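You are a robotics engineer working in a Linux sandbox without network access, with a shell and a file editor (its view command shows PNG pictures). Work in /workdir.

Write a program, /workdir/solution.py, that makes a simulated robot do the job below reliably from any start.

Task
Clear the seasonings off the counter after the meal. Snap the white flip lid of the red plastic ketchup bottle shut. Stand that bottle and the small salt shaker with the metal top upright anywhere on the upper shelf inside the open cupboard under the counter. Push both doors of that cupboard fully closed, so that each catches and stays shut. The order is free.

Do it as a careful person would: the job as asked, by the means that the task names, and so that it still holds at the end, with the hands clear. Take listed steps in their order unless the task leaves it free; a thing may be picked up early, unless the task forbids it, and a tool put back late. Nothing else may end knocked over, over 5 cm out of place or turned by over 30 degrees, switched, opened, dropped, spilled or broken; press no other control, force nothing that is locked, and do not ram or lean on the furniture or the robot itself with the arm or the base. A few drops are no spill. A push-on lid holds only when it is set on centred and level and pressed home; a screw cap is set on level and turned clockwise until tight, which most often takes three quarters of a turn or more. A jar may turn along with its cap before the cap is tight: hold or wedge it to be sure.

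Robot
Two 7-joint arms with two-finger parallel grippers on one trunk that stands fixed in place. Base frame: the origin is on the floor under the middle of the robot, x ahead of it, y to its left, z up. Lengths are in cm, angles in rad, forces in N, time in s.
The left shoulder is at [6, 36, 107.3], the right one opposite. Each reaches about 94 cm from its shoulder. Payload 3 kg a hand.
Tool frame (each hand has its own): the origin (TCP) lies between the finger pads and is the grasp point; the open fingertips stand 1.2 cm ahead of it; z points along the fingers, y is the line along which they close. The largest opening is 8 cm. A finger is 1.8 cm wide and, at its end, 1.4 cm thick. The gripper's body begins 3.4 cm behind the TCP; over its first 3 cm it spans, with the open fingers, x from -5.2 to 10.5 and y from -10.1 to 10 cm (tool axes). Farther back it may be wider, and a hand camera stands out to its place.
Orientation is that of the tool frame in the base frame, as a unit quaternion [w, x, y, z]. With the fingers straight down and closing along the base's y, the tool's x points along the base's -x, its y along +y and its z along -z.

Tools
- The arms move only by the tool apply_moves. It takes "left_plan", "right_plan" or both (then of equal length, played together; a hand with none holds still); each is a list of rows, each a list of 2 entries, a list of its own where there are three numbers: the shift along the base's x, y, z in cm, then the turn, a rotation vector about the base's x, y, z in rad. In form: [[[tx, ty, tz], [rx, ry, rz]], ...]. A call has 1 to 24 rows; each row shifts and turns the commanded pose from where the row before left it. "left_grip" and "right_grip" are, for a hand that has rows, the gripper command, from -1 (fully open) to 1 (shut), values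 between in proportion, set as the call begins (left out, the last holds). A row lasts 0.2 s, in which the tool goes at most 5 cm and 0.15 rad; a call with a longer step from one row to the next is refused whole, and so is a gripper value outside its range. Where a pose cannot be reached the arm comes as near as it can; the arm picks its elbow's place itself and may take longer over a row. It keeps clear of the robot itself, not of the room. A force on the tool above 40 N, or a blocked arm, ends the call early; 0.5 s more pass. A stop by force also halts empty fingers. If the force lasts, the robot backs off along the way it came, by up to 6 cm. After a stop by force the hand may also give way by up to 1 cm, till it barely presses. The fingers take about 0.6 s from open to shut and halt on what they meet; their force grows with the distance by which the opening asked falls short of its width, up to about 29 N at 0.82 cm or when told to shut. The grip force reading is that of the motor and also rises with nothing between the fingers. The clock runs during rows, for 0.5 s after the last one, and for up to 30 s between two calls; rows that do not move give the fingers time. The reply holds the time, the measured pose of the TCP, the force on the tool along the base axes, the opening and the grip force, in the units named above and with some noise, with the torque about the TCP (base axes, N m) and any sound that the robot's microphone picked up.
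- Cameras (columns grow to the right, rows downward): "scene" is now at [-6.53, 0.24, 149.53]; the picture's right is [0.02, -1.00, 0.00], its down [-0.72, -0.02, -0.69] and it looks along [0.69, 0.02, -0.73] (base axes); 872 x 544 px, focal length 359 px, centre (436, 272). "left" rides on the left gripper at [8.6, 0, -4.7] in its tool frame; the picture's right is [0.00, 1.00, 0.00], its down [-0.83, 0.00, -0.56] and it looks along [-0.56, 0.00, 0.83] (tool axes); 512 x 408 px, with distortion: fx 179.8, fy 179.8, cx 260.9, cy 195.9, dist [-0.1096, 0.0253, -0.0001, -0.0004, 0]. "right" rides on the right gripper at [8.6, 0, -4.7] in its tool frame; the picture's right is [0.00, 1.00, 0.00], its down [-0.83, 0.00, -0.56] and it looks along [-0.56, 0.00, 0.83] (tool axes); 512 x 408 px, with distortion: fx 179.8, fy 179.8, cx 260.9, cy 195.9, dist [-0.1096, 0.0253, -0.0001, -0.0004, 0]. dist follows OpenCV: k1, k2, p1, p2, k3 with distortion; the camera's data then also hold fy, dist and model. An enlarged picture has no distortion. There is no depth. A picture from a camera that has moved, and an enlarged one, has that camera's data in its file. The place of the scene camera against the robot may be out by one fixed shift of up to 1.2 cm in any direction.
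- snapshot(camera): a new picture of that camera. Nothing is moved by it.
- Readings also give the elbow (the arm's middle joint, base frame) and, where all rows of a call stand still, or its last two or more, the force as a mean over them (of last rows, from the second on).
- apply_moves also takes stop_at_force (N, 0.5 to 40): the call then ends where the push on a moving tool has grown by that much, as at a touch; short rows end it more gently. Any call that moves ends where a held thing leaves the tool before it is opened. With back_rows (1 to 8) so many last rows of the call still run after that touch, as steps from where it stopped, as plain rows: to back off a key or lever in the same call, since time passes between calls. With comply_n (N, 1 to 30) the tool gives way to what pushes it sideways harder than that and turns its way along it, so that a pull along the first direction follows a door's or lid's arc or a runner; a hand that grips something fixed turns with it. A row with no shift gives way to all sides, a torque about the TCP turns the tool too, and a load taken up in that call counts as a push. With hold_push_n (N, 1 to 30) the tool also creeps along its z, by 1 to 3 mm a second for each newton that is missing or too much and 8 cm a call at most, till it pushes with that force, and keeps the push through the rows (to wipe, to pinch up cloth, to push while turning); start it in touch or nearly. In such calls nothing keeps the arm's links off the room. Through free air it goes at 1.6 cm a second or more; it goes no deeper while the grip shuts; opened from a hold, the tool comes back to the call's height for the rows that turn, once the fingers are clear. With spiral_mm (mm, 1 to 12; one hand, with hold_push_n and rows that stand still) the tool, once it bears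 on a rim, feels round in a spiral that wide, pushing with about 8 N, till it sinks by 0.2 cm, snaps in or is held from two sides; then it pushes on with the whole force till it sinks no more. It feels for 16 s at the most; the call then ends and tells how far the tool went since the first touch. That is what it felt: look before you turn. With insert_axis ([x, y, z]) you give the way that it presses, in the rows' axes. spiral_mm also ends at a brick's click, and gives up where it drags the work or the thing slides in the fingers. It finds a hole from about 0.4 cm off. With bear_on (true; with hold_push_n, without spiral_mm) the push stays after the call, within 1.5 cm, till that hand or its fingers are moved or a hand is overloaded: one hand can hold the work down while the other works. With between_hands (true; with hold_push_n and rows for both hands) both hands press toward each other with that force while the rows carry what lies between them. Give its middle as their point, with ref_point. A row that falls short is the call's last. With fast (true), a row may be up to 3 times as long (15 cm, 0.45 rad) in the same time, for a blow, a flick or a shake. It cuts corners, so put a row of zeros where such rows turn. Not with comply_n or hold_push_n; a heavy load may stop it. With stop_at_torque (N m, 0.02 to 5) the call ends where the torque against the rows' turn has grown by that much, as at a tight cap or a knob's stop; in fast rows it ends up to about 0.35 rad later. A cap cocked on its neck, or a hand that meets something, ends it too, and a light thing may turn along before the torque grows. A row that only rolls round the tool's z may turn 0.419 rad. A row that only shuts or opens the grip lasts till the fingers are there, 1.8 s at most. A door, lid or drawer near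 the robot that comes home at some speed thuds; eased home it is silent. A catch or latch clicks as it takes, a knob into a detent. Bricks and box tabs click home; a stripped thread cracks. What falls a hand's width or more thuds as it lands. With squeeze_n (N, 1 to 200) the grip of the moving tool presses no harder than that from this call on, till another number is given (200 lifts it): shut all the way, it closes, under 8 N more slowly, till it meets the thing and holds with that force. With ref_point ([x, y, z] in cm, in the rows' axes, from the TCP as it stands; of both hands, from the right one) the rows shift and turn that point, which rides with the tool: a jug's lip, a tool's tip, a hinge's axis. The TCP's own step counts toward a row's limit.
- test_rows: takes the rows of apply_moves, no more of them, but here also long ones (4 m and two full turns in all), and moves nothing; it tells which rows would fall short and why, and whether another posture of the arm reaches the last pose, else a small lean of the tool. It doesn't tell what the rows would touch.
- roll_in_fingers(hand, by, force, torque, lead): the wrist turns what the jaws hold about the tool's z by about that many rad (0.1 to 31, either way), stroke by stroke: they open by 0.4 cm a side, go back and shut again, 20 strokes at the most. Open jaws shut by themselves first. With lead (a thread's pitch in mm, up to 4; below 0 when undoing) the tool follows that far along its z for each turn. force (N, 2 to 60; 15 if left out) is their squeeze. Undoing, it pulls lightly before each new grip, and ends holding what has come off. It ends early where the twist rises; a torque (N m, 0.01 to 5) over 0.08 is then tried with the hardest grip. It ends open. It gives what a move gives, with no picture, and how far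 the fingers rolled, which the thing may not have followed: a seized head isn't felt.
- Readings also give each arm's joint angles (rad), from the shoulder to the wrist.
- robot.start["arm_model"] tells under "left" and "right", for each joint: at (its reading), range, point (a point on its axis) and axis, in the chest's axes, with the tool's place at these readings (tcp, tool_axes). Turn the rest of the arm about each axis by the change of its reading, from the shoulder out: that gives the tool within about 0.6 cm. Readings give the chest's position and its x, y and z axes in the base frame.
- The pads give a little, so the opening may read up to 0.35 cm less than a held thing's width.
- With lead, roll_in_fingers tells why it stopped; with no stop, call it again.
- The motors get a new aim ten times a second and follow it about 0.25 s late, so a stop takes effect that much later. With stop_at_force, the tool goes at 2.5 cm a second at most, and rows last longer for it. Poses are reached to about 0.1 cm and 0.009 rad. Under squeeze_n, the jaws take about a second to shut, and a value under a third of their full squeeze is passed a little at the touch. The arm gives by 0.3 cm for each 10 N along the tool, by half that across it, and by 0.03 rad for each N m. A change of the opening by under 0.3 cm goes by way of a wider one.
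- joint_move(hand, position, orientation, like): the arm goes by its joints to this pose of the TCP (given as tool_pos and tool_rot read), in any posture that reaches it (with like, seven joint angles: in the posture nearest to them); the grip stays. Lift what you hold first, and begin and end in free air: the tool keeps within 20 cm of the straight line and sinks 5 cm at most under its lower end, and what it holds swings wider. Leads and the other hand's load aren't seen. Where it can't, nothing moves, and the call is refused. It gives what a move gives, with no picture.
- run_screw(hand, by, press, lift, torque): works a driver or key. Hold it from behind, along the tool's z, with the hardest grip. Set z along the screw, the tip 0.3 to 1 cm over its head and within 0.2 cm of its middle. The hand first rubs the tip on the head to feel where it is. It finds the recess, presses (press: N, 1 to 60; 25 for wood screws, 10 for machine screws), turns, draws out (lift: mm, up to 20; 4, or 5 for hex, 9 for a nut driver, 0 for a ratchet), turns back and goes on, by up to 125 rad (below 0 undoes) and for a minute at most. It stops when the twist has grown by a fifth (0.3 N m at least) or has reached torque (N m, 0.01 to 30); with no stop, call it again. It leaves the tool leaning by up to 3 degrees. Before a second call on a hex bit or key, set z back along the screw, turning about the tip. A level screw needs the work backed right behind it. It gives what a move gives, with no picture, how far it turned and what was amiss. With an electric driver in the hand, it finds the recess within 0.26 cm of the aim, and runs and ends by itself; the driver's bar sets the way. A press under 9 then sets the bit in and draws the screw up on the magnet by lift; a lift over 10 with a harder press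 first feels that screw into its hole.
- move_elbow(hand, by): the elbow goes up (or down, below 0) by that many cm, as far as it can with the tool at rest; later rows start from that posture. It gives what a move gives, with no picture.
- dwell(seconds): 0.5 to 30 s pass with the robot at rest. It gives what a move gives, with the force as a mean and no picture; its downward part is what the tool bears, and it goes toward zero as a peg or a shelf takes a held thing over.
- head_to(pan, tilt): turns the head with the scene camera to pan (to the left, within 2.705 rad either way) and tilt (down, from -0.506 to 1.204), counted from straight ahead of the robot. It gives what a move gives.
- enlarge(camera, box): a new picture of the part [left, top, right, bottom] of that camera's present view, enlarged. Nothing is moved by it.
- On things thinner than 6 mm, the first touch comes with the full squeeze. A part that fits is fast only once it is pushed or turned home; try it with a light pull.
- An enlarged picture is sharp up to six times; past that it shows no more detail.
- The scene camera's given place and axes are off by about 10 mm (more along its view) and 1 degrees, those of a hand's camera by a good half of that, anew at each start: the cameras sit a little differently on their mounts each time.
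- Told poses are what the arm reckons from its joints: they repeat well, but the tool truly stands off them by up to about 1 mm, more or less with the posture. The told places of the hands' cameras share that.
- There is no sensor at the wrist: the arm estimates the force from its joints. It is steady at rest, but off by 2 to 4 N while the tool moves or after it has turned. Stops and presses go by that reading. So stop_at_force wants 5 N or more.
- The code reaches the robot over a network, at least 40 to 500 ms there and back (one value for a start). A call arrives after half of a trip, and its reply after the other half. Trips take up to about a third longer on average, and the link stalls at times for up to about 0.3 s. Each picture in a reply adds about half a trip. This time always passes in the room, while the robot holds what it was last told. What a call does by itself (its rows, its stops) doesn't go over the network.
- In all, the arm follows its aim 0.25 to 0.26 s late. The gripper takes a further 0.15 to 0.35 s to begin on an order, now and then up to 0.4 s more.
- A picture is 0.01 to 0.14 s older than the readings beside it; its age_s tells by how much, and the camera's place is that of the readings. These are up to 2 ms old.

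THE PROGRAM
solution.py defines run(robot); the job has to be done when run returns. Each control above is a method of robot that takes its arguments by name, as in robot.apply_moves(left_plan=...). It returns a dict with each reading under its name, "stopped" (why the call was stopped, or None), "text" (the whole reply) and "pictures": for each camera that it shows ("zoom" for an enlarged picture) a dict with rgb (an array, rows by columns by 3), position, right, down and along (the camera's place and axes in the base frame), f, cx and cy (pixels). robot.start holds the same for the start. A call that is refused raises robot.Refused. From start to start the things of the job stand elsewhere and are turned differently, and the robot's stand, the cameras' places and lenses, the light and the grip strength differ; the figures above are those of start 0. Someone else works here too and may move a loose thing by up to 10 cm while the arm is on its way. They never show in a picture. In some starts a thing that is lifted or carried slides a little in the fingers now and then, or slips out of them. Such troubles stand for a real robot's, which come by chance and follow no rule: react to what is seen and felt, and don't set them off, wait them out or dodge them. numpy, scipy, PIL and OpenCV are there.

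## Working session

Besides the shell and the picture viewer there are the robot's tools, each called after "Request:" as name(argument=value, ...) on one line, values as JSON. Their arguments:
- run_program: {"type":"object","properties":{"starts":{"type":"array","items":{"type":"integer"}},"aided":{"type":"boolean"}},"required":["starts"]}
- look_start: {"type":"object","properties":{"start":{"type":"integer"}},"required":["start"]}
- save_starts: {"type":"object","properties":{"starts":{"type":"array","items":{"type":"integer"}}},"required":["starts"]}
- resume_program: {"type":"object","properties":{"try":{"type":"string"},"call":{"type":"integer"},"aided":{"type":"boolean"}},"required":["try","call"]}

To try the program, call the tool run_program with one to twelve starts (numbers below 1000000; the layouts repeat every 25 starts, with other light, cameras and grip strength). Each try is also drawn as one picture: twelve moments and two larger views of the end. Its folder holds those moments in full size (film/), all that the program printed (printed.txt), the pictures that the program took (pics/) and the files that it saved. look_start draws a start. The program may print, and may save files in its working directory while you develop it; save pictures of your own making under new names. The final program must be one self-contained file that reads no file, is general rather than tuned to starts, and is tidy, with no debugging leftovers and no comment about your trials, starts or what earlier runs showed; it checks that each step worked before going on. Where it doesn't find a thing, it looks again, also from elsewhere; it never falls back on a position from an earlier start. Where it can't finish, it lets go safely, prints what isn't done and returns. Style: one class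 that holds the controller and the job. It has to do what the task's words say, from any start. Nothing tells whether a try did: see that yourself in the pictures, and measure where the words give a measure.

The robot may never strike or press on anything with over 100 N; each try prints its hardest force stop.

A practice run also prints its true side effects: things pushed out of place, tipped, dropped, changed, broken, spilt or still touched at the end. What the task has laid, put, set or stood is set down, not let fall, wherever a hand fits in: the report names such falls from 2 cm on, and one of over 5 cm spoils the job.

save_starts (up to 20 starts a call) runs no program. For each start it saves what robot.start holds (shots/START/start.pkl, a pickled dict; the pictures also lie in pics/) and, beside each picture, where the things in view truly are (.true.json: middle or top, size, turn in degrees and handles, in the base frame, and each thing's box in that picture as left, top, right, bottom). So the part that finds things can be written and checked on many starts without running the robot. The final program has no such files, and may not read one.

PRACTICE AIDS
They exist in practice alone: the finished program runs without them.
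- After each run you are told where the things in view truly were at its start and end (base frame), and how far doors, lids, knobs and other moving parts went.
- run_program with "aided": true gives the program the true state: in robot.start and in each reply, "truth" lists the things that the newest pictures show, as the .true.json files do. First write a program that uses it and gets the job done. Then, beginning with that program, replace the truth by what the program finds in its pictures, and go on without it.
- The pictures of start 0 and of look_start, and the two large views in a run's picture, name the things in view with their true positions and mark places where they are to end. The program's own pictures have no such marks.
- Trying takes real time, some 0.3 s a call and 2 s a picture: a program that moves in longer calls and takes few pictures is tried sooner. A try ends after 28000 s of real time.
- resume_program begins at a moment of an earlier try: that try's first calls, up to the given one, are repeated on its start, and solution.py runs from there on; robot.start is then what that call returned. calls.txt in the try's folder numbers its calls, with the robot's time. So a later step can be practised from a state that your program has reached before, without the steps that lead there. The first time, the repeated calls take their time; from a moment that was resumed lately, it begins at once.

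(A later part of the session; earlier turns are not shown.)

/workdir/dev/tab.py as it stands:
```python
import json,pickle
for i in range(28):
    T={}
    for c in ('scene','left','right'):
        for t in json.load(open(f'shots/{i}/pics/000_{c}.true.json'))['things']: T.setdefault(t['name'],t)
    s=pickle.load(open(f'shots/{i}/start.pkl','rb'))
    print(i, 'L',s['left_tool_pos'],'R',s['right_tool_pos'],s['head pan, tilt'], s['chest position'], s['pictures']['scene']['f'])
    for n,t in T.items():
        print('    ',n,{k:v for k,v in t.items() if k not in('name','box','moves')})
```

```bash
cd /workdir; sed -i "s/s\['head pan, tilt'\]/s.get('head pan, tilt')/; s/s\['chest position'\]/s.get('chest position')/" dev/tab.py; python3 dev/tab.py; python3 -c "
import pickle
s=pickle.load(open('shots/1/start.pkl','rb')); print(s['text']); print(s.keys())"
```

```text
0 L [59.88, 28.89, 131.53] R [40.29, -7.66, 138.78] [0.024, 0.812] [-0.01, 0.01, 107.3] 358.7
     tomato ketchup bottle flip lid {'centre': [82.9, 4.6, 113.0], 'handles': [[82.9, 4.6, 115.2]], 'axis': [0.63, 0.78, 0.0], 'pivot': [82.4, 5.0, 111.1], 'now': 100.0, 'shut_open': [0.0, 150.0]}
     tomato ketchup bottle {'centre': [80.8, 6.3, 101.2], 'size': [8.2, 5.2, 19.5], 'yaw': -129.0, 'tilt': 0, 'foot_top_z': [91.4, 110.9]}
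     top cupboard shelf {'top': [101.0, 16.7, 52.3], 'size': [87.0, 52.4], 'yaw': -90.0}
     salt shaker {'centre': [71.5, 33.0, 95.8], 'size': [4.2, 4.2, 8.8], 'yaw': 22.0, 'tilt': 0, 'foot_top_z': [91.4, 100.2]}
     left cupboard door {'centre': [64.4, 40.5, 51.3], 'handles': [[53.2, 24.2, 75.2]], 'axis': [0.0, 0.0, -1.0], 'pivot': [71.3, 62.2, 51.2], 'now': 20.0, 'shut_open': [0.0, 108.0]}
     right cupboard door {'centre': [48.5, -28.0, 51.3], 'handles': [[29.4, -32.9, 75.2]], 'axis': [0.0, 0.0, 1.0], 'pivot': [71.3, -28.9, 51.2], 'now': 90.0, 'shut_open': [0.0, 108.0]}
1 L [53.04, 32.6, 133.51] R [40.72, -5.16, 137.22] None [0.0, -0.0, 107.3] 450.3
     tomato ketchup bottle flip lid {'centre': [72.6, 33.8, 113.0], 'handles': [[72.6, 33.8, 115.2]], 'axis': [-0.67, -0.74, 0.0], 'pivot': [73.2, 33.3, 111.1], 'now': 100.0, 'shut_open': [0.0, 150.0]}
     tomato ketchup bottle {'centre': [74.7, 32.0, 101.2], 'size': [8.2, 5.2, 19.5], 'yaw': 48.0, 'tilt': 0, 'foot_top_z': [91.4, 110.9]}
     salt shaker {'centre': [82.9, 24.9, 95.8], 'size': [4.2, 4.2, 8.8], 'yaw': -16.0, 'tilt': 0, 'foot_top_z': [91.4, 100.2]}
     left cupboard door {'centre': [38.0, 24.7, 51.3], 'handles': [[41.7, 5.3, 75.2]], 'axis': [0.0, 0.0, -1.0], 'pivot': [27.6, 44.9, 51.2], 'now': 20.0, 'shut_open': [0.0, 108.0]}
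     right cupboard door {'centre': [75.3, -35.0, 51.3], 'handles': [[65.2, -51.9, 75.2]], 'axis': [0.0, 0.0, 1.0], 'pivot': [92.0, -19.5, 51.2], 'now': 90.0, 'shut_open': [0.0, 108.0]}
2 L [40.97, 2.1, 134.9] R [48.79, -44.39, 128.95] None [0.01, 0.0, 107.3] 485.3
     tomato ketchup bottle flip lid {'centre': [80.0, -17.0, 113.0], 'handles': [[80.0, -17.0, 115.2]], 'axis': [-0.73, -0.69, 0.0], 'pivot': [80.5, -17.6, 111.1], 'now': 100.0, 'shut_open': [0.0, 150.0]}
     tomato ketchup bottle {'centre': [81.9, -19.0, 101.2], 'size': [8.2, 5.2, 19.5], 'yaw': 43.0, 'tilt': 0, 'foot_top_z': [91.4, 110.9]}
     salt shaker {'centre': [73.0, -24.8, 95.8], 'size': [4.2, 4.2, 8.8], 'yaw': -146.0, 'tilt': 0, 'foot_top_z': [91.4, 100.2]}
     left cupboard door {'centre': [54.3, 10.5, 51.3], 'handles': [[43.2, -5.8, 75.2]], 'axis': [0.0, 0.0, -1.0], 'pivot': [61.3, 32.2, 51.2], 'now': 20.0, 'shut_open': [0.0, 108.0]}
     right cupboard door {'centre': [38.5, -58.0, 51.3], 'handles': [[19.4, -62.9, 75.2]], 'axis': [0.0, 0.0, 1.0], 'pivot': [61.3, -58.9, 51.2], 'now': 90.0, 'shut_open': [0.0, 108.0]}
3 L [44.33, 31.09, 131.53] R [48.2, -5.62, 134.32] [0.356, 0.829] [0.0, 0.02, 107.3] 378.8
     tomato ketchup bottle flip lid {'centre': [89.8, 12.9, 113.0], 'handles': [[89.8, 12.9, 115.2]], 'axis': [0.24, 0.97, 0.0], 'pivot': [89.0, 13.1, 111.1], 'now': 100.0, 'shut_open': [0.0, 150.0]}
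     tomato ketchup bottle {'centre': [87.1, 13.6, 101.2], 'size': [8.2, 5.2, 19.5], 'yaw': -104.0, 'tilt': 0, 'foot_top_z': [91.4, 110.9]}
     top cupboard shelf {'top': [96.0, 21.7, 52.3], 'size': [87.0, 52.4], 'yaw': -90.0}
     salt shaker {'centre': [96.6, 20.2, 95.8], 'size': [4.2, 4.2, 8.8], 'yaw': -144.0, 'tilt': 0, 'foot_top_z': [91.4, 100.2]}
     left cupboard door {'centre': [59.4, 45.5, 51.3], 'handles': [[48.2, 29.2, 75.2]], 'axis': [0.0, 0.0, -1.0], 'pivot': [66.3, 67.2, 51.2], 'now': 20.0, 'shut_open': [0.0, 108.0]}
     right cupboard door {'centre': [43.5, -23.0, 51.3], 'handles': [[24.4, -27.9, 75.2]], 'axis': [0.0, 0.0, 1.0], 'pivot': [66.3, -23.9, 51.2], 'now': 90.0, 'shut_open': [0.0, 108.0]}
4 L [39.83, 37.48, 132.3] R [41.02, 0.61, 133.92] None [-0.01, -0.03, 107.3] 574.1
     tomato ketchup bottle flip lid {'centre': [83.2, 49.0, 113.0], 'handles': [[83.1, 49.0, 115.2]], 'axis': [-0.21, -0.98, 0.0], 'pivot': [83.9, 48.8, 111.1], 'now': 100.0, 'shut_open': [0.0, 150.0]}
     tomato ketchup bottle {'centre': [85.8, 48.4, 101.2], 'size': [8.2, 5.2, 19.5], 'yaw': 78.0, 'tilt': 0, 'foot_top_z': [91.4, 110.9]}
     salt shaker {'centre': [76.8, 42.9, 95.8], 'size': [4.2, 4.2, 8.8], 'yaw': 116.0, 'tilt': 0, 'foot_top_z': [91.4, 100.2]}
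     left cupboard door {'centre': [45.1, 31.8, 51.3], 'handles': [[48.8, 12.4, 75.2]], 'axis': [0.0, 0.0, -1.0], 'pivot': [34.7, 52.0, 51.2], 'now': 20.0, 'shut_open': [0.0, 108.0]}
     right cupboard door {'centre': [82.4, -27.9, 51.3], 'handles': [[72.3, -44.8, 75.2]], 'axis': [0.0, 0.0, 1.0], 'pivot': [99.1, -12.4, 51.2], 'now': 90.0, 'shut_open': [0.0, 108.0]}
5 L [47.8, 8.22, 129.47] R [53.21, -43.21, 130.27] None [0.0, 0.01, 107.33] 568.8
     tomato ketchup bottle flip lid {'centre': [59.1, -0.9, 113.0], 'handles': [[59.1, -0.9, 115.2]], 'axis': [-0.54, -0.84, 0.0], 'pivot': [59.7, -1.3, 111.1], 'now': 100.0, 'shut_open': [0.0, 150.0]}
     tomato ketchup bottle {'centre': [61.4, -2.4, 101.2], 'size': [8.2, 5.2, 19.5], 'yaw': 57.0, 'tilt': 0, 'foot_top_z': [91.4, 110.9]}
     salt shaker {'centre': [81.3, -10.9, 95.8], 'size': [4.2, 4.2, 8.8], 'yaw': -7.0, 'tilt': 0, 'foot_top_z': [91.4, 100.2]}
     left cupboard door {'centre': [54.3, 10.5, 51.3], 'handles': [[43.2, -5.8, 75.2]], 'axis': [0.0, 0.0, -1.0], 'pivot': [61.3, 32.2, 51.2], 'now': 20.0, 'shut_open': [0.0, 108.0]}
     right cupboard door {'centre': [38.5, -58.0, 51.3], 'handles': [[19.4, -62.9, 75.2]], 'axis': [0.0, 0.0, 1.0], 'pivot': [61.3, -58.9, 51.2], 'now': 90.0, 'shut_open': [0.0, 108.0]}
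6 L [50.84, 29.05, 130.37] R [53.22, -16.42, 131.16] [0.202, 0.864] [0.0, 0.0, 107.29] 329.0
     tomato ketchup bottle flip lid {'centre': [85.0, 6.7, 113.0], 'handles': [[85.0, 6.7, 115.2]], 'axis': [0.88, 0.48, 0.0], 'pivot': [84.7, 7.3, 111.1], 'now': 100.0, 'shut_open': [0.0, 150.0]}
     tomato ketchup bottle {'centre': [83.7, 9.1, 101.2], 'size': [8.2, 5.2, 19.5], 'yaw': -151.0, 'tilt': 0, 'foot_top_z': [91.4, 110.9]}
     top cupboard shelf {'top': [96.0, 11.7, 52.3], 'size': [87.0, 52.4], 'yaw': -90.0}
     salt shaker {'centre': [83.6, 23.3, 95.8], 'size': [4.2, 4.2, 8.8], 'yaw': 56.0, 'tilt': 0, 'foot_top_z': [91.4, 100.2]}
     left cupboard door {'centre': [59.4, 35.5, 51.3], 'handles': [[48.2, 19.2, 75.2]], 'axis': [0.0, 0.0, -1.0], 'pivot': [66.3, 57.2, 51.2], 'now': 20.0, 'shut_open': [0.0, 108.0]}
     right cupboard door {'centre': [43.5, -33.0, 51.3], 'handles': [[24.4, -37.9, 75.2]], 'axis': [0.0, 0.0, 1.0], 'pivot': [66.3, -33.9, 51.2], 'now': 90.0, 'shut_open': [0.0, 108.0]}
7 L [40.78, -4.8, 131.0] R [44.07, -53.93, 136.58] None [-0.01, -0.01, 107.29] 587.0
     tomato ketchup bottle flip lid {'centre': [85.3, -63.7, 113.0], 'handles': [[85.3, -63.7, 115.2]], 'axis': [0.66, 0.75, 0.0], 'pivot': [84.7, -63.2, 111.1], 'now': 100.0, 'shut_open': [0.0, 150.0]}
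     tomato ketchup bottle {'centre': [83.2, -61.9, 101.2], 'size': [8.2, 5.2, 19.5], 'yaw': -131.0, 'tilt': 0, 'foot_top_z': [91.4, 110.9]}
     salt shaker {'centre': [65.8, -73.6, 95.8], 'size': [4.2, 4.2, 8.8], 'yaw': 33.0, 'tilt': 0, 'foot_top_z': [91.4, 100.2]}
     left cupboard door {'centre': [81.2, -31.0, 51.3], 'handles': [[61.8, -34.6, 75.2]], 'axis': [0.0, 0.0, -1.0], 'pivot': [101.5, -20.5, 51.2], 'now': 20.0, 'shut_open': [0.0, 108.0]}
     right cupboard door {'centre': [21.6, -68.2, 51.3], 'handles': [[4.6, -58.2, 75.2]], 'axis': [0.0, 0.0, 1.0], 'pivot': [37.1, -85.0, 51.2], 'now': 90.0, 'shut_open': [0.0, 108.0]}
8 L [47.33, 10.65, 132.04] R [45.58, -36.66, 130.33] None [0.02, 0.0, 107.31] 404.0
     tomato ketchup bottle flip lid {'centre': [82.1, 3.0, 113.0], 'handles': [[82.2, 3.0, 115.2]], 'axis': [-0.26, 0.96, 0.0], 'pivot': [81.4, 2.8, 111.1], 'now': 100.0, 'shut_open': [0.0, 150.0]}
     tomato ketchup bottle {'centre': [79.5, 2.3, 101.2], 'size': [8.2, 5.2, 19.5], 'yaw': -75.0, 'tilt': 0, 'foot_top_z': [91.4, 110.9]}
     salt shaker {'centre': [91.5, -28.9, 95.8], 'size': [4.2, 4.2, 8.8], 'yaw': -166.0, 'tilt': 0, 'foot_top_z': [91.4, 100.2]}
     left cupboard door {'centre': [64.3, 0.5, 51.3], 'handles': [[53.2, -15.8, 75.2]], 'axis': [0.0, 0.0, -1.0], 'pivot': [71.3, 22.2, 51.2], 'now': 20.0, 'shut_open': [0.0, 108.0]}
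     right cupboard door {'centre': [48.5, -68.0, 51.3], 'handles': [[29.4, -72.8, 75.2]], 'axis': [0.0, 0.0, 1.0], 'pivot': [71.3, -68.8, 51.2], 'now': 90.0, 'shut_open': [0.0, 108.0]}
9 L [34.77, 47.32, 136.09] R [33.43, 3.03, 135.86] None [-0.02, 0.01, 107.29] 625.3
     tomato ketchup bottle flip lid {'centre': [71.1, 58.7, 113.0], 'handles': [[71.1, 58.7, 115.2]], 'axis': [0.99, 0.11, 0.0], 'pivot': [71.0, 59.5, 111.1], 'now': 100.0, 'shut_open': [0.0, 150.0]}
     tomato ketchup bottle {'centre': [70.8, 61.4, 101.2], 'size': [8.2, 5.2, 19.5], 'yaw': -173.0, 'tilt': 0, 'foot_top_z': [91.4, 110.9]}
     top cupboard shelf {'top': [73.8, 83.2, 52.3], 'size': [87.0, 52.4], 'yaw': -45.0}
     salt shaker {'centre': [61.2, 77.4, 95.8], 'size': [4.2, 4.2, 8.8], 'yaw': -157.0, 'tilt': 0, 'foot_top_z': [91.4, 100.2]}
     left cupboard door {'centre': [31.0, 74.2, 51.3], 'handles': [[34.6, 54.8, 75.2]], 'axis': [0.0, 0.0, -1.0], 'pivot': [20.5, 94.4, 51.2], 'now': 20.0, 'shut_open': [0.0, 108.0]}
     right cupboard door {'centre': [68.2, 14.5, 51.3], 'handles': [[58.2, -2.4, 75.2]], 'axis': [0.0, 0.0, 1.0], 'pivot': [85.0, 30.0, 51.2], 'now': 90.0, 'shut_open': [0.0, 108.0]}
10 L [53.02, 40.06, 135.9] R [46.66, -13.24, 138.3] None [-0.0, -0.0, 107.32] 747.3
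     tomato ketchup bottle flip lid {'centre': [67.5, 7.5, 113.0], 'handles': [[67.5, 7.5, 115.2]], 'axis': [0.93, -0.36, 0.0], 'pivot': [67.8, 8.2, 111.1], 'now': 100.0, 'shut_open': [0.0, 150.0]}
     tomato ketchup bottle {'centre': [68.5, 10.1, 101.2], 'size': [8.2, 5.2, 19.5], 'yaw': 159.0, 'tilt': 0, 'foot_top_z': [91.4, 110.9]}
     salt shaker {'centre': [65.6, 19.3, 95.8], 'size': [4.2, 4.2, 8.8], 'yaw': 73.0, 'tilt': 0, 'foot_top_z': [91.4, 100.2]}
     left cupboard door {'centre': [59.4, 45.5, 51.3], 'handles': [[48.2, 29.2, 75.2]], 'axis': [0.0, 0.0, -1.0], 'pivot': [66.3, 67.2, 51.2], 'now': 20.0, 'shut_open': [0.0, 108.0]}
     right cupboard door {'centre': [43.5, -23.0, 51.3], 'handles': [[24.4, -27.9, 75.2]], 'axis': [0.0, 0.0, 1.0], 'pivot': [66.3, -23.9, 51.2], 'now': 90.0, 'shut_open': [0.0, 108.0]}
11 L [44.06, 29.1, 137.01] R [47.83, -8.33, 135.95] None [0.01, 0.02, 107.3] 441.1
     tomato ketchup bottle flip lid {'centre': [81.0, 36.9, 113.0], 'handles': [[81.0, 36.9, 115.2]], 'axis': [1.0, -0.04, 0.0], 'pivot': [81.0, 37.7, 111.1], 'now': 100.0, 'shut_open': [0.0, 150.0]}
     tomato ketchup bottle {'centre': [81.1, 39.7, 101.2], 'size': [8.2, 5.2, 19.5], 'yaw': 178.0, 'tilt': 0, 'foot_top_z': [91.4, 110.9]}
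     salt shaker {'centre': [60.7, 26.1, 95.8], 'size': [4.2, 4.2, 8.8], 'yaw': 72.0, 'tilt': 0, 'foot_top_z': [91.4, 100.2]}
     left cupboard door {'centre': [45.1, 24.7, 51.3], 'handles': [[48.8, 5.3, 75.2]], 'axis': [0.0, 0.0, -1.0], 'pivot': [34.7, 44.9, 51.2], 'now': 20.0, 'shut_open': [0.0, 108.0]}
     right cupboard door {'centre': [82.4, -35.0, 51.3], 'handles': [[72.3, -51.9, 75.2]], 'axis': [0.0, 0.0, 1.0], 'pivot': [99.1, -19.5, 51.2], 'now': 90.0, 'shut_open': [0.0, 108.0]}
12 L [37.23, 36.15, 134.34] R [47.94, -7.37, 130.53] None [-0.0, 0.01, 107.3] 449.1
     tomato ketchup bottle flip lid {'centre': [92.1, 24.6, 113.0], 'handles': [[92.1, 24.6, 115.2]], 'axis': [-1.0, -0.01, 0.0], 'pivot': [92.1, 23.9, 111.1], 'now': 100.0, 'shut_open': [0.0, 150.0]}
     tomato ketchup bottle {'centre': [92.1, 21.9, 101.2], 'size': [8.2, 5.2, 19.5], 'yaw': 1.0, 'tilt': 0, 'foot_top_z': [91.4, 110.9]}
     salt shaker {'centre': [79.4, 27.5, 95.8], 'size': [4.2, 4.2, 8.8], 'yaw': -104.0, 'tilt': 0, 'foot_top_z': [91.4, 100.2]}
     left cupboard door {'centre': [59.3, 55.5, 51.3], 'handles': [[48.2, 39.2, 75.2]], 'axis': [0.0, 0.0, -1.0], 'pivot': [66.3, 77.3, 51.2], 'now': 20.0, 'shut_open': [0.0, 108.0]}
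     right cupboard door {'centre': [43.5, -13.0, 51.3], 'handles': [[24.4, -17.8, 75.2]], 'axis': [0.0, 0.0, 1.0], 'pivot': [66.3, -13.8, 51.2], 'now': 90.0, 'shut_open': [0.0, 108.0]}
13 L [46.43, 41.5, 131.56] R [48.14, -6.13, 129.85] None [-0.0, 0.01, 107.29] 573.4
     tomato ketchup bottle flip lid {'centre': [77.5, 39.0, 113.0], 'handles': [[77.5, 38.9, 115.2]], 'axis': [0.78, -0.62, 0.0], 'pivot': [78.0, 39.5, 111.1], 'now': 100.0, 'shut_open': [0.0, 150.0]}
     tomato ketchup bottle {'centre': [79.2, 41.1, 101.2], 'size': [8.2, 5.2, 19.5], 'yaw': 142.0, 'tilt': 0, 'foot_top_z': [91.4, 110.9]}
     salt shaker {'centre': [91.8, 26.0, 95.8], 'size': [4.2, 4.2, 8.8], 'yaw': 36.0, 'tilt': 0, 'foot_top_z': [91.4, 100.2]}
     left cupboard door {'centre': [64.3, 40.5, 51.3], 'handles': [[53.2, 24.2, 75.2]], 'axis': [0.0, 0.0, -1.0], 'pivot': [71.3, 62.2, 51.2], 'now': 20.0, 'shut_open': [0.0, 108.0]}
     right cupboard door {'centre': [48.5, -28.0, 51.3], 'handles': [[29.4, -32.8, 75.2]], 'axis': [0.0, 0.0, 1.0], 'pivot': [71.3, -28.8, 51.2], 'now': 90.0, 'shut_open': [0.0, 108.0]}
14 L [47.49, 33.52, 134.76] R [47.62, -9.26, 129.96] None [0.0, 0.01, 107.29] 703.8
     tomato ketchup bottle flip lid {'centre': [74.9, 37.8, 113.0], 'handles': [[74.9, 37.8, 115.2]], 'axis': [-0.08, -1.0, 0.0], 'pivot': [75.6, 37.8, 111.1], 'now': 100.0, 'shut_open': [0.0, 150.0]}
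     tomato ketchup bottle {'centre': [77.6, 37.6, 101.2], 'size': [8.2, 5.2, 19.5], 'yaw': 85.0, 'tilt': 0, 'foot_top_z': [91.4, 110.9]}
     salt shaker {'centre': [86.1, -1.7, 95.8], 'size': [4.2, 4.2, 8.8], 'yaw': -29.0, 'tilt': 0, 'foot_top_z': [91.4, 100.2]}
     left cupboard door {'centre': [38.0, 24.7, 51.3], 'handles': [[41.7, 5.3, 75.2]], 'axis': [0.0, 0.0, -1.0], 'pivot': [27.6, 44.9, 51.2], 'now': 20.0, 'shut_open': [0.0, 108.0]}
     right cupboard door {'centre': [75.3, -35.0, 51.3], 'handles': [[65.2, -51.9, 75.2]], 'axis': [0.0, 0.0, 1.0], 'pivot': [92.0, -19.5, 51.2], 'now': 90.0, 'shut_open': [0.0, 108.0]}
15 L [40.52, 6.79, 137.22] R [51.28, -36.57, 136.79] None [0.0, 0.0, 107.3] 561.4
     tomato ketchup bottle flip lid {'centre': [87.7, 11.0, 113.0], 'handles': [[87.7, 11.0, 115.2]], 'axis': [-0.6, -0.8, 0.0], 'pivot': [88.3, 10.6, 111.1], 'now': 100.0, 'shut_open': [0.0, 150.0]}
     tomato ketchup bottle {'centre': [89.9, 9.4, 101.2], 'size': [8.2, 5.2, 19.5], 'yaw': 53.0, 'tilt': 0, 'foot_top_z': [91.4, 110.9]}
     salt shaker {'centre': [66.7, -44.3, 95.8], 'size': [4.2, 4.2, 8.8], 'yaw': 167.0, 'tilt': 0, 'foot_top_z': [91.4, 100.2]}
     left cupboard door {'centre': [54.3, 10.5, 51.3], 'handles': [[43.2, -5.8, 75.2]], 'axis': [0.0, 0.0, -1.0], 'pivot': [61.3, 32.2, 51.2], 'now': 20.0, 'shut_open': [0.0, 108.0]}
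     right cupboard door {'centre': [38.5, -58.0, 51.3], 'handles': [[19.4, -62.9, 75.2]], 'axis': [0.0, 0.0, 1.0], 'pivot': [61.3, -58.9, 51.2], 'now': 90.0, 'shut_open': [0.0, 108.0]}
16 L [34.85, 50.01, 129.87] R [33.53, 2.56, 138.5] None [0.01, 0.0, 107.31] 747.3
     tomato ketchup bottle flip lid {'centre': [42.3, 85.4, 113.0], 'handles': [[42.3, 85.4, 115.2]], 'axis': [0.11, -0.99, 0.0], 'pivot': [43.0, 85.5, 111.1], 'now': 100.0, 'shut_open': [0.0, 150.0]}
     tomato ketchup bottle {'centre': [45.0, 85.7, 101.2], 'size': [8.2, 5.2, 19.5], 'yaw': 96.0, 'tilt': 0, 'foot_top_z': [91.4, 110.9]}
     top cupboard shelf {'top': [33.3, 101.0, 52.3], 'size': [87.0, 52.4], 'yaw': 0.0}
     salt shaker {'centre': [33.1, 92.8, 95.8], 'size': [4.2, 4.2, 8.8], 'yaw': -25.0, 'tilt': 0, 'foot_top_z': [91.4, 100.2]}
     left cupboard door {'centre': [9.5, 64.3, 51.3], 'handles': [[25.8, 53.2, 75.2]], 'axis': [0.0, 0.0, -1.0], 'pivot': [-12.2, 71.3, 51.2], 'now': 20.0, 'shut_open': [0.0, 108.0]}
     right cupboard door {'centre': [78.0, 48.5, 51.3], 'handles': [[82.8, 29.4, 75.2]], 'axis': [0.0, 0.0, 1.0], 'pivot': [78.9, 71.3, 51.2], 'now': 90.0, 'shut_open': [0.0, 108.0]}
17 L [43.31, 39.29, 132.1] R [40.93, -3.03, 137.24] [0.161, 0.909] [-0.01, -0.0, 107.29] 339.3
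     tomato ketchup bottle flip lid {'centre': [50.4, 49.8, 113.0], 'handles': [[50.4, 49.8, 115.2]], 'axis': [0.3, 0.95, 0.0], 'pivot': [49.7, 50.0, 111.1], 'now': 100.0, 'shut_open': [0.0, 150.0]}
     tomato ketchup bottle {'centre': [47.8, 50.6, 101.2], 'size': [8.2, 5.2, 19.5], 'yaw': -108.0, 'tilt': 0, 'foot_top_z': [91.4, 110.9]}
     salt shaker {'centre': [78.5, 40.6, 95.8], 'size': [4.2, 4.2, 8.8], 'yaw': -72.0, 'tilt': 0, 'foot_top_z': [91.4, 100.2]}
     left cupboard door {'centre': [38.0, 31.7, 51.3], 'handles': [[41.7, 12.3, 75.2]], 'axis': [0.0, 0.0, -1.0], 'pivot': [27.6, 52.0, 51.2], 'now': 20.0, 'shut_open': [0.0, 108.0]}
     right cupboard door {'centre': [75.3, -27.9, 51.3], 'handles': [[65.2, -44.9, 75.2]], 'axis': [0.0, 0.0, 1.0], 'pivot': [92.0, -12.4, 51.2], 'now': 90.0, 'shut_open': [0.0, 108.0]}
18 L [37.8, 47.4, 129.74] R [32.98, 6.36, 133.8] None [-0.01, -0.0, 107.3] 438.2
     tomato ketchup bottle flip lid {'centre': [48.7, 62.3, 113.0], 'handles': [[48.8, 62.3, 115.2]], 'axis': [-0.87, 0.48, 0.0], 'pivot': [48.4, 61.7, 111.1], 'now': 100.0, 'shut_open': [0.0, 150.0]}
     tomato ketchup bottle {'centre': [47.4, 59.9, 101.2], 'size': [8.2, 5.2, 19.5], 'yaw': -29.0, 'tilt': 0, 'foot_top_z': [91.4, 110.9]}
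     top cupboard shelf {'top': [66.6, 83.3, 52.3], 'size': [87.0, 52.4], 'yaw': -45.0}
     salt shaker {'centre': [68.6, 43.0, 95.8], 'size': [4.2, 4.2, 8.8], 'yaw': -35.0, 'tilt': 0, 'foot_top_z': [91.4, 100.2]}
     left cupboard door {'centre': [23.9, 74.2, 51.3], 'handles': [[27.5, 54.8, 75.2]], 'axis': [0.0, 0.0, -1.0], 'pivot': [13.4, 94.4, 51.2], 'now': 20.0, 'shut_open': [0.0, 108.0]}
     right cupboard door {'centre': [61.2, 14.6, 51.3], 'handles': [[51.1, -2.4, 75.2]], 'axis': [0.0, 0.0, 1.0], 'pivot': [77.9, 30.0, 51.2], 'now': 90.0, 'shut_open': [0.0, 108.0]}
19 L [49.28, 27.29, 131.18] R [48.75, -21.65, 130.08] None [-0.01, -0.01, 107.28] 541.5
     tomato ketchup bottle flip lid {'centre': [60.4, 22.6, 113.0], 'handles': [[60.4, 22.6, 115.2]], 'axis': [0.3, -0.95, 0.0], 'pivot': [61.1, 22.8, 111.1], 'now': 100.0, 'shut_open': [0.0, 150.0]}
     tomato ketchup bottle {'centre': [63.0, 23.4, 101.2], 'size': [8.2, 5.2, 19.5], 'yaw': 107.0, 'tilt': 0, 'foot_top_z': [91.4, 110.9]}
     salt shaker {'centre': [89.4, 8.2, 95.8], 'size': [4.2, 4.2, 8.8], 'yaw': 130.0, 'tilt': 0, 'foot_top_z': [91.4, 100.2]}
     left cupboard door {'centre': [45.1, 10.5, 51.3], 'handles': [[48.8, -8.9, 75.2]], 'axis': [0.0, 0.0, -1.0], 'pivot': [34.7, 30.8, 51.2], 'now': 20.0, 'shut_open': [0.0, 108.0]}
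     right cupboard door {'centre': [82.4, -49.1, 51.3], 'handles': [[72.3, -66.1, 75.2]], 'axis': [0.0, 0.0, 1.0], 'pivot': [99.1, -33.6, 51.2], 'now': 90.0, 'shut_open': [0.0, 108.0]}
     kitchen scale tare button {'centre': [59.7, 42.0, 93.3], 'handles': [[59.7, 42.0, 93.5]], 'axis': [0.0, 0.0, -1.0], 'now': -0.0, 'shut_open': [0.0, 0.2]}
     tea towel {'centre': [38.1, 39.5, 91.7], 'corners': [[54.5, 36.9, 91.5], [35.3, 56.2, 91.5], [22.0, 42.6, 91.6], [41.2, 23.1, 91.5]], 'top_z': 93.0, 'own_corners': [[41.2, 23.1, 91.5], [41.7, 23.4, 91.7], [40.9, 24.1, 91.8], [40.6, 24.0, 91.9]], 'lies_open': 0.26}
20 L [44.34, 53.04, 129.31] R [47.13, -37.85, 129.18] [-0.48, 0.824] [-0.02, -0.0, 107.3] 348.5
     tomato ketchup bottle flip lid {'centre': [92.1, -7.3, 113.0], 'handles': [[92.1, -7.4, 115.2]], 'axis': [0.71, 0.71, 0.0], 'pivot': [91.6, -6.8, 111.1], 'now': 100.0, 'shut_open': [0.0, 150.0]}
     tomato ketchup bottle {'centre': [90.2, -5.4, 101.2], 'size': [8.2, 5.2, 19.5], 'yaw': -135.0, 'tilt': 0, 'foot_top_z': [91.4, 110.9]}
     salt shaker {'centre': [75.5, -12.0, 95.8], 'size': [4.2, 4.2, 8.8], 'yaw': 109.0, 'tilt': 0, 'foot_top_z': [91.4, 100.2]}
     left cupboard door {'centre': [59.3, -4.5, 51.3], 'handles': [[48.2, -20.8, 75.2]], 'axis': [0.0, 0.0, -1.0], 'pivot': [66.3, 17.2, 51.2], 'now': 20.0, 'shut_open': [0.0, 108.0]}
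     right cupboard door {'centre': [43.5, -73.0, 51.3], 'handles': [[24.4, -77.9, 75.2]], 'axis': [0.0, 0.0, 1.0], 'pivot': [66.3, -73.9, 51.2], 'now': 90.0, 'shut_open': [0.0, 108.0]}
21 L [54.42, 41.8, 128.66] R [40.93, -3.28, 134.13] None [0.01, -0.01, 107.31] 747.3
     tomato ketchup bottle flip lid {'centre': [75.1, 18.3, 113.0], 'handles': [[75.1, 18.3, 115.2]], 'axis': [-1.0, 0.05, 0.0], 'pivot': [75.1, 17.6, 111.1], 'now': 100.0, 'shut_open': [0.0, 150.0]}
     tomato ketchup bottle {'centre': [75.0, 15.6, 101.2], 'size': [8.2, 5.2, 19.5], 'yaw': -3.0, 'tilt': 0, 'foot_top_z': [91.4, 110.9]}
     salt shaker {'centre': [66.3, 7.5, 95.8], 'size': [4.2, 4.2, 8.8], 'yaw': 109.0, 'tilt': 0, 'foot_top_z': [91.4, 100.2]}
     left cupboard door {'centre': [59.4, 55.5, 51.3], 'handles': [[48.2, 39.2, 75.2]], 'axis': [0.0, 0.0, -1.0], 'pivot': [66.3, 77.2, 51.2], 'now': 20.0, 'shut_open': [0.0, 108.0]}
     right cupboard door {'centre': [43.5, -13.0, 51.3], 'handles': [[24.4, -17.9, 75.2]], 'axis': [0.0, 0.0, 1.0], 'pivot': [66.3, -13.9, 51.2], 'now': 90.0, 'shut_open': [0.0, 108.0]}
22 L [38.87, 52.93, 134.71] R [33.47, 2.61, 136.52] None [0.0, -0.0, 107.29] 588.1
     tomato ketchup bottle flip lid {'centre': [60.7, 78.1, 113.0], 'handles': [[60.7, 78.1, 115.2]], 'axis': [-1.0, -0.04, 0.0], 'pivot': [60.8, 77.3, 111.1], 'now': 100.0, 'shut_open': [0.0, 150.0]}
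     tomato ketchup bottle {'centre': [60.9, 75.3, 101.2], 'size': [8.2, 5.2, 19.5], 'yaw': 2.0, 'tilt': 0, 'foot_top_z': [91.4, 110.9]}
     top cupboard shelf {'top': [73.7, 83.3, 52.3], 'size': [87.0, 52.4], 'yaw': -45.0}
     salt shaker {'centre': [70.0, 63.2, 95.8], 'size': [4.2, 4.2, 8.8], 'yaw': -133.0, 'tilt': 0, 'foot_top_z': [91.4, 100.2]}
     left cupboard door {'centre': [30.9, 74.2, 51.3], 'handles': [[34.6, 54.8, 75.2]], 'axis': [0.0, 0.0, -1.0], 'pivot': [20.5, 94.4, 51.2], 'now': 20.0, 'shut_open': [0.0, 108.0]}
     right cupboard door {'centre': [68.2, 14.6, 51.3], 'handles': [[58.2, -2.4, 75.2]], 'axis': [0.0, 0.0, 1.0], 'pivot': [84.9, 30.1, 51.2], 'now': 90.0, 'shut_open': [0.0, 108.0]}
23 L [40.79, 4.72, 137.74] R [49.94, -36.17, 139.17] None [0.03, 0.01, 107.31] 551.5
     tomato ketchup bottle flip lid {'centre': [78.7, -0.2, 113.0], 'handles': [[78.7, -0.2, 115.2]], 'axis': [0.14, -0.99, 0.0], 'pivot': [79.4, -0.1, 111.1], 'now': 100.0, 'shut_open': [0.0, 150.0]}
     tomato ketchup bottle {'centre': [81.4, 0.2, 101.2], 'size': [8.2, 5.2, 19.5], 'yaw': 98.0, 'tilt': 0, 'foot_top_z': [91.4, 110.9]}
     salt shaker {'centre': [61.5, -28.4, 95.8], 'size': [4.2, 4.2, 8.8], 'yaw': -38.0, 'tilt': 0, 'foot_top_z': [91.4, 100.2]}
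     left cupboard door {'centre': [49.3, 5.5, 51.3], 'handles': [[38.2, -10.8, 75.2]], 'axis': [0.0, 0.0, -1.0], 'pivot': [56.3, 27.2, 51.2], 'now': 20.0, 'shut_open': [0.0, 108.0]}
     right cupboard door {'centre': [33.5, -63.0, 51.3], 'handles': [[14.4, -67.9, 75.2]], 'axis': [0.0, 0.0, 1.0], 'pivot': [56.3, -63.9, 51.2], 'now': 90.0, 'shut_open': [0.0, 108.0]}
24 L [44.4, 19.54, 135.66] R [44.73, -18.86, 130.69] None [0.03, 0.01, 107.29] 533.0
     tomato ketchup bottle flip lid {'centre': [77.9, 19.4, 113.0], 'handles': [[77.9, 19.3, 115.2]], 'axis': [0.63, -0.78, 0.0], 'pivot': [78.5, 19.8, 111.1], 'now': 100.0, 'shut_open': [0.0, 150.0]}
     tomato ketchup bottle {'centre': [80.0, 21.1, 101.2], 'size': [8.2, 5.2, 19.5], 'yaw': 129.0, 'tilt': 0, 'foot_top_z': [91.4, 110.9]}
     salt shaker {'centre': [83.3, -31.7, 95.8], 'size': [4.2, 4.2, 8.8], 'yaw': 65.0, 'tilt': 0, 'foot_top_z': [91.4, 100.2]}
     left cupboard door {'centre': [69.3, 15.5, 51.3], 'handles': [[58.2, -0.8, 75.2]], 'axis': [0.0, 0.0, -1.0], 'pivot': [76.3, 37.2, 51.2], 'now': 20.0, 'shut_open': [0.0, 108.0]}
     right cupboard door {'centre': [53.5, -53.0, 51.3], 'handles': [[34.4, -57.9, 75.2]], 'axis': [0.0, 0.0, 1.0], 'pivot': [76.3, -53.9, 51.2], 'now': 90.0, 'shut_open': [0.0, 108.0]}
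25 L [45.77, 23.77, 136.89] R [40.54, -6.39, 137.92] None [-0.01, 0.0, 107.29] 747.3
     tomato ketchup bottle flip lid {'centre': [82.9, 4.6, 113.0], 'handles': [[82.9, 4.6, 115.2]], 'axis': [0.63, 0.78, 0.0], 'pivot': [82.4, 5.0, 111.1], 'now': 100.0, 'shut_open': [0.0, 150.0]}
     tomato ketchup bottle {'centre': [80.8, 6.3, 101.2], 'size': [8.2, 5.2, 19.5], 'yaw': -129.0, 'tilt': 0, 'foot_top_z': [91.4, 110.9]}
     salt shaker {'centre': [71.5, 33.0, 95.8], 'size': [4.2, 4.2, 8.8], 'yaw': 22.0, 'tilt': 0, 'foot_top_z': [91.4, 100.2]}
     left cupboard door {'centre': [64.4, 40.5, 51.3], 'handles': [[53.2, 24.2, 75.2]], 'axis': [0.0, 0.0, -1.0], 'pivot': [71.3, 62.2, 51.2], 'now': 20.0, 'shut_open': [0.0, 108.0]}
     right cupboard door {'centre': [48.5, -28.0, 51.3], 'handles': [[29.4, -32.9, 75.2]], 'axis': [0.0, 0.0, 1.0], 'pivot': [71.3, -28.9, 51.2], 'now': 90.0, 'shut_open': [0.0, 108.0]}
26 L [57.5, 37.46, 133.32] R [46.63, -13.36, 131.49] None [0.02, -0.02, 107.29] 747.3
     tomato ketchup bottle flip lid {'centre': [72.6, 33.8, 113.0], 'handles': [[72.6, 33.8, 115.2]], 'axis': [-0.67, -0.74, 0.0], 'pivot': [73.2, 33.3, 111.1], 'now': 100.0, 'shut_open': [0.0, 150.0]}
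     tomato ketchup bottle {'centre': [74.7, 32.0, 101.2], 'size': [8.2, 5.2, 19.5], 'yaw': 48.0, 'tilt': 0, 'foot_top_z': [91.4, 110.9]}
     salt shaker {'centre': [82.9, 24.9, 95.8], 'size': [4.2, 4.2, 8.8], 'yaw': -16.0, 'tilt': 0, 'foot_top_z': [91.4, 100.2]}
     left cupboard door {'centre': [38.0, 24.7, 51.3], 'handles': [[41.7, 5.3, 75.2]], 'axis': [0.0, 0.0, -1.0], 'pivot': [27.6, 44.9, 51.2], 'now': 20.0, 'shut_open': [0.0, 108.0]}
     right cupboard door {'centre': [75.3, -35.0, 51.3], 'handles': [[65.2, -51.9, 75.2]], 'axis': [0.0, 0.0, 1.0], 'pivot': [92.0, -19.5, 51.2], 'now': 90.0, 'shut_open': [0.0, 108.0]}
     kitchen scale tare button {'centre': [52.6, 56.1, 93.3], 'handles': [[52.6, 56.1, 93.5]], 'axis': [0.0, 0.0, -1.0], 'now': -0.0, 'shut_open': [0.0, 0.2]}
27 L [47.84, 7.93, 133.81] R [43.35, -32.85, 137.55] None [0.01, 0.0, 107.32] 404.2
     tomato ketchup bottle flip lid {'centre': [80.0, -17.0, 113.0], 'handles': [[80.0, -17.0, 115.2]], 'axis': [-0.73, -0.69, 0.0], 'pivot': [80.5, -17.5, 111.1], 'now': 100.0, 'shut_open': [0.0, 150.0]}
     tomato ketchup bottle {'centre': [81.9, -19.0, 101.2], 'size': [8.2, 5.2, 19.5], 'yaw': 43.0, 'tilt': 0, 'foot_top_z': [91.4, 110.9]}
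     top cupboard shelf {'top': [91.0, -13.3, 52.3], 'size': [87.0, 52.4], 'yaw': -90.0}
     salt shaker {'centre': [73.0, -24.8, 95.8], 'size': [4.2, 4.2, 8.8], 'yaw': -146.0, 'tilt': 0, 'foot_top_z': [91.4, 100.2]}
     left cupboard door {'centre': [54.3, 10.5, 51.3], 'handles': [[43.2, -5.8, 75.2]], 'axis': [0.0, 0.0, -1.0], 'pivot': [61.3, 32.2, 51.2], 'now': 20.0, 'shut_open': [0.0, 108.0]}
     right cupboard door {'centre': [38.5, -58.0, 51.3], 'handles': [[19.4, -62.9, 75.2]], 'axis': [0.0, 0.0, 1.0], 'pivot': [61.3, -58.8, 51.2], 'now': 90.0, 'shut_open': [0.0, 108.0]}
clock: 0.0
left_tool_pos: [53.04, 32.6, 133.51]
left_tool_rot: [-0.001, 0.0, 1.0, 0.0]
left_force: [0.0, 0.0, 0.0]
left_moment: [0.0, 0.0, 0.0]
left_finger_gap: 8.0
left_finger_force: 0.1
left_joint angles: [0.042, -0.199, 0.026, 1.609, 0.005, 1.733, 0.068]
left_elbow: [7.8, 35.71, 139.91]
right_tool_pos: [40.72, -5.16, 137.22]
right_tool_rot: [0.0, 0.0, 1.0, 0.0]
right_force: [0.0, 0.0, 0.0]
right_moment: [0.0, 0.0, 0.0]
right_finger_gap: 8.0
right_finger_force: 0.1
right_joint angles: [0.555, -0.173, 0.145, 1.475, 0.026, 1.838, 0.705]
right_elbow: [7.61, -33.61, 139.81]
chest position: [0.0, -0.0, 107.3]
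chest axes: [[1.0, 0.0, 0.0], [0.0, 1.0, 0.0], [0.0, 0.0, 1.0]]
dict_keys(['stopped', 'text', 'clock', 'left_tool_pos', 'left_tool_rot', 'left_force', 'left_moment', 'left_finger_gap', 'left_finger_force', 'left_joint angles', 'left_elbow', 'right_tool_pos', 'right_tool_rot', 'right_force', 'right_moment', 'right_finger_gap', 'right_finger_force', 'right_joint angles', 'right_elbow', 'chest position', 'chest axes', 'pictures', 'arm_model'])
```

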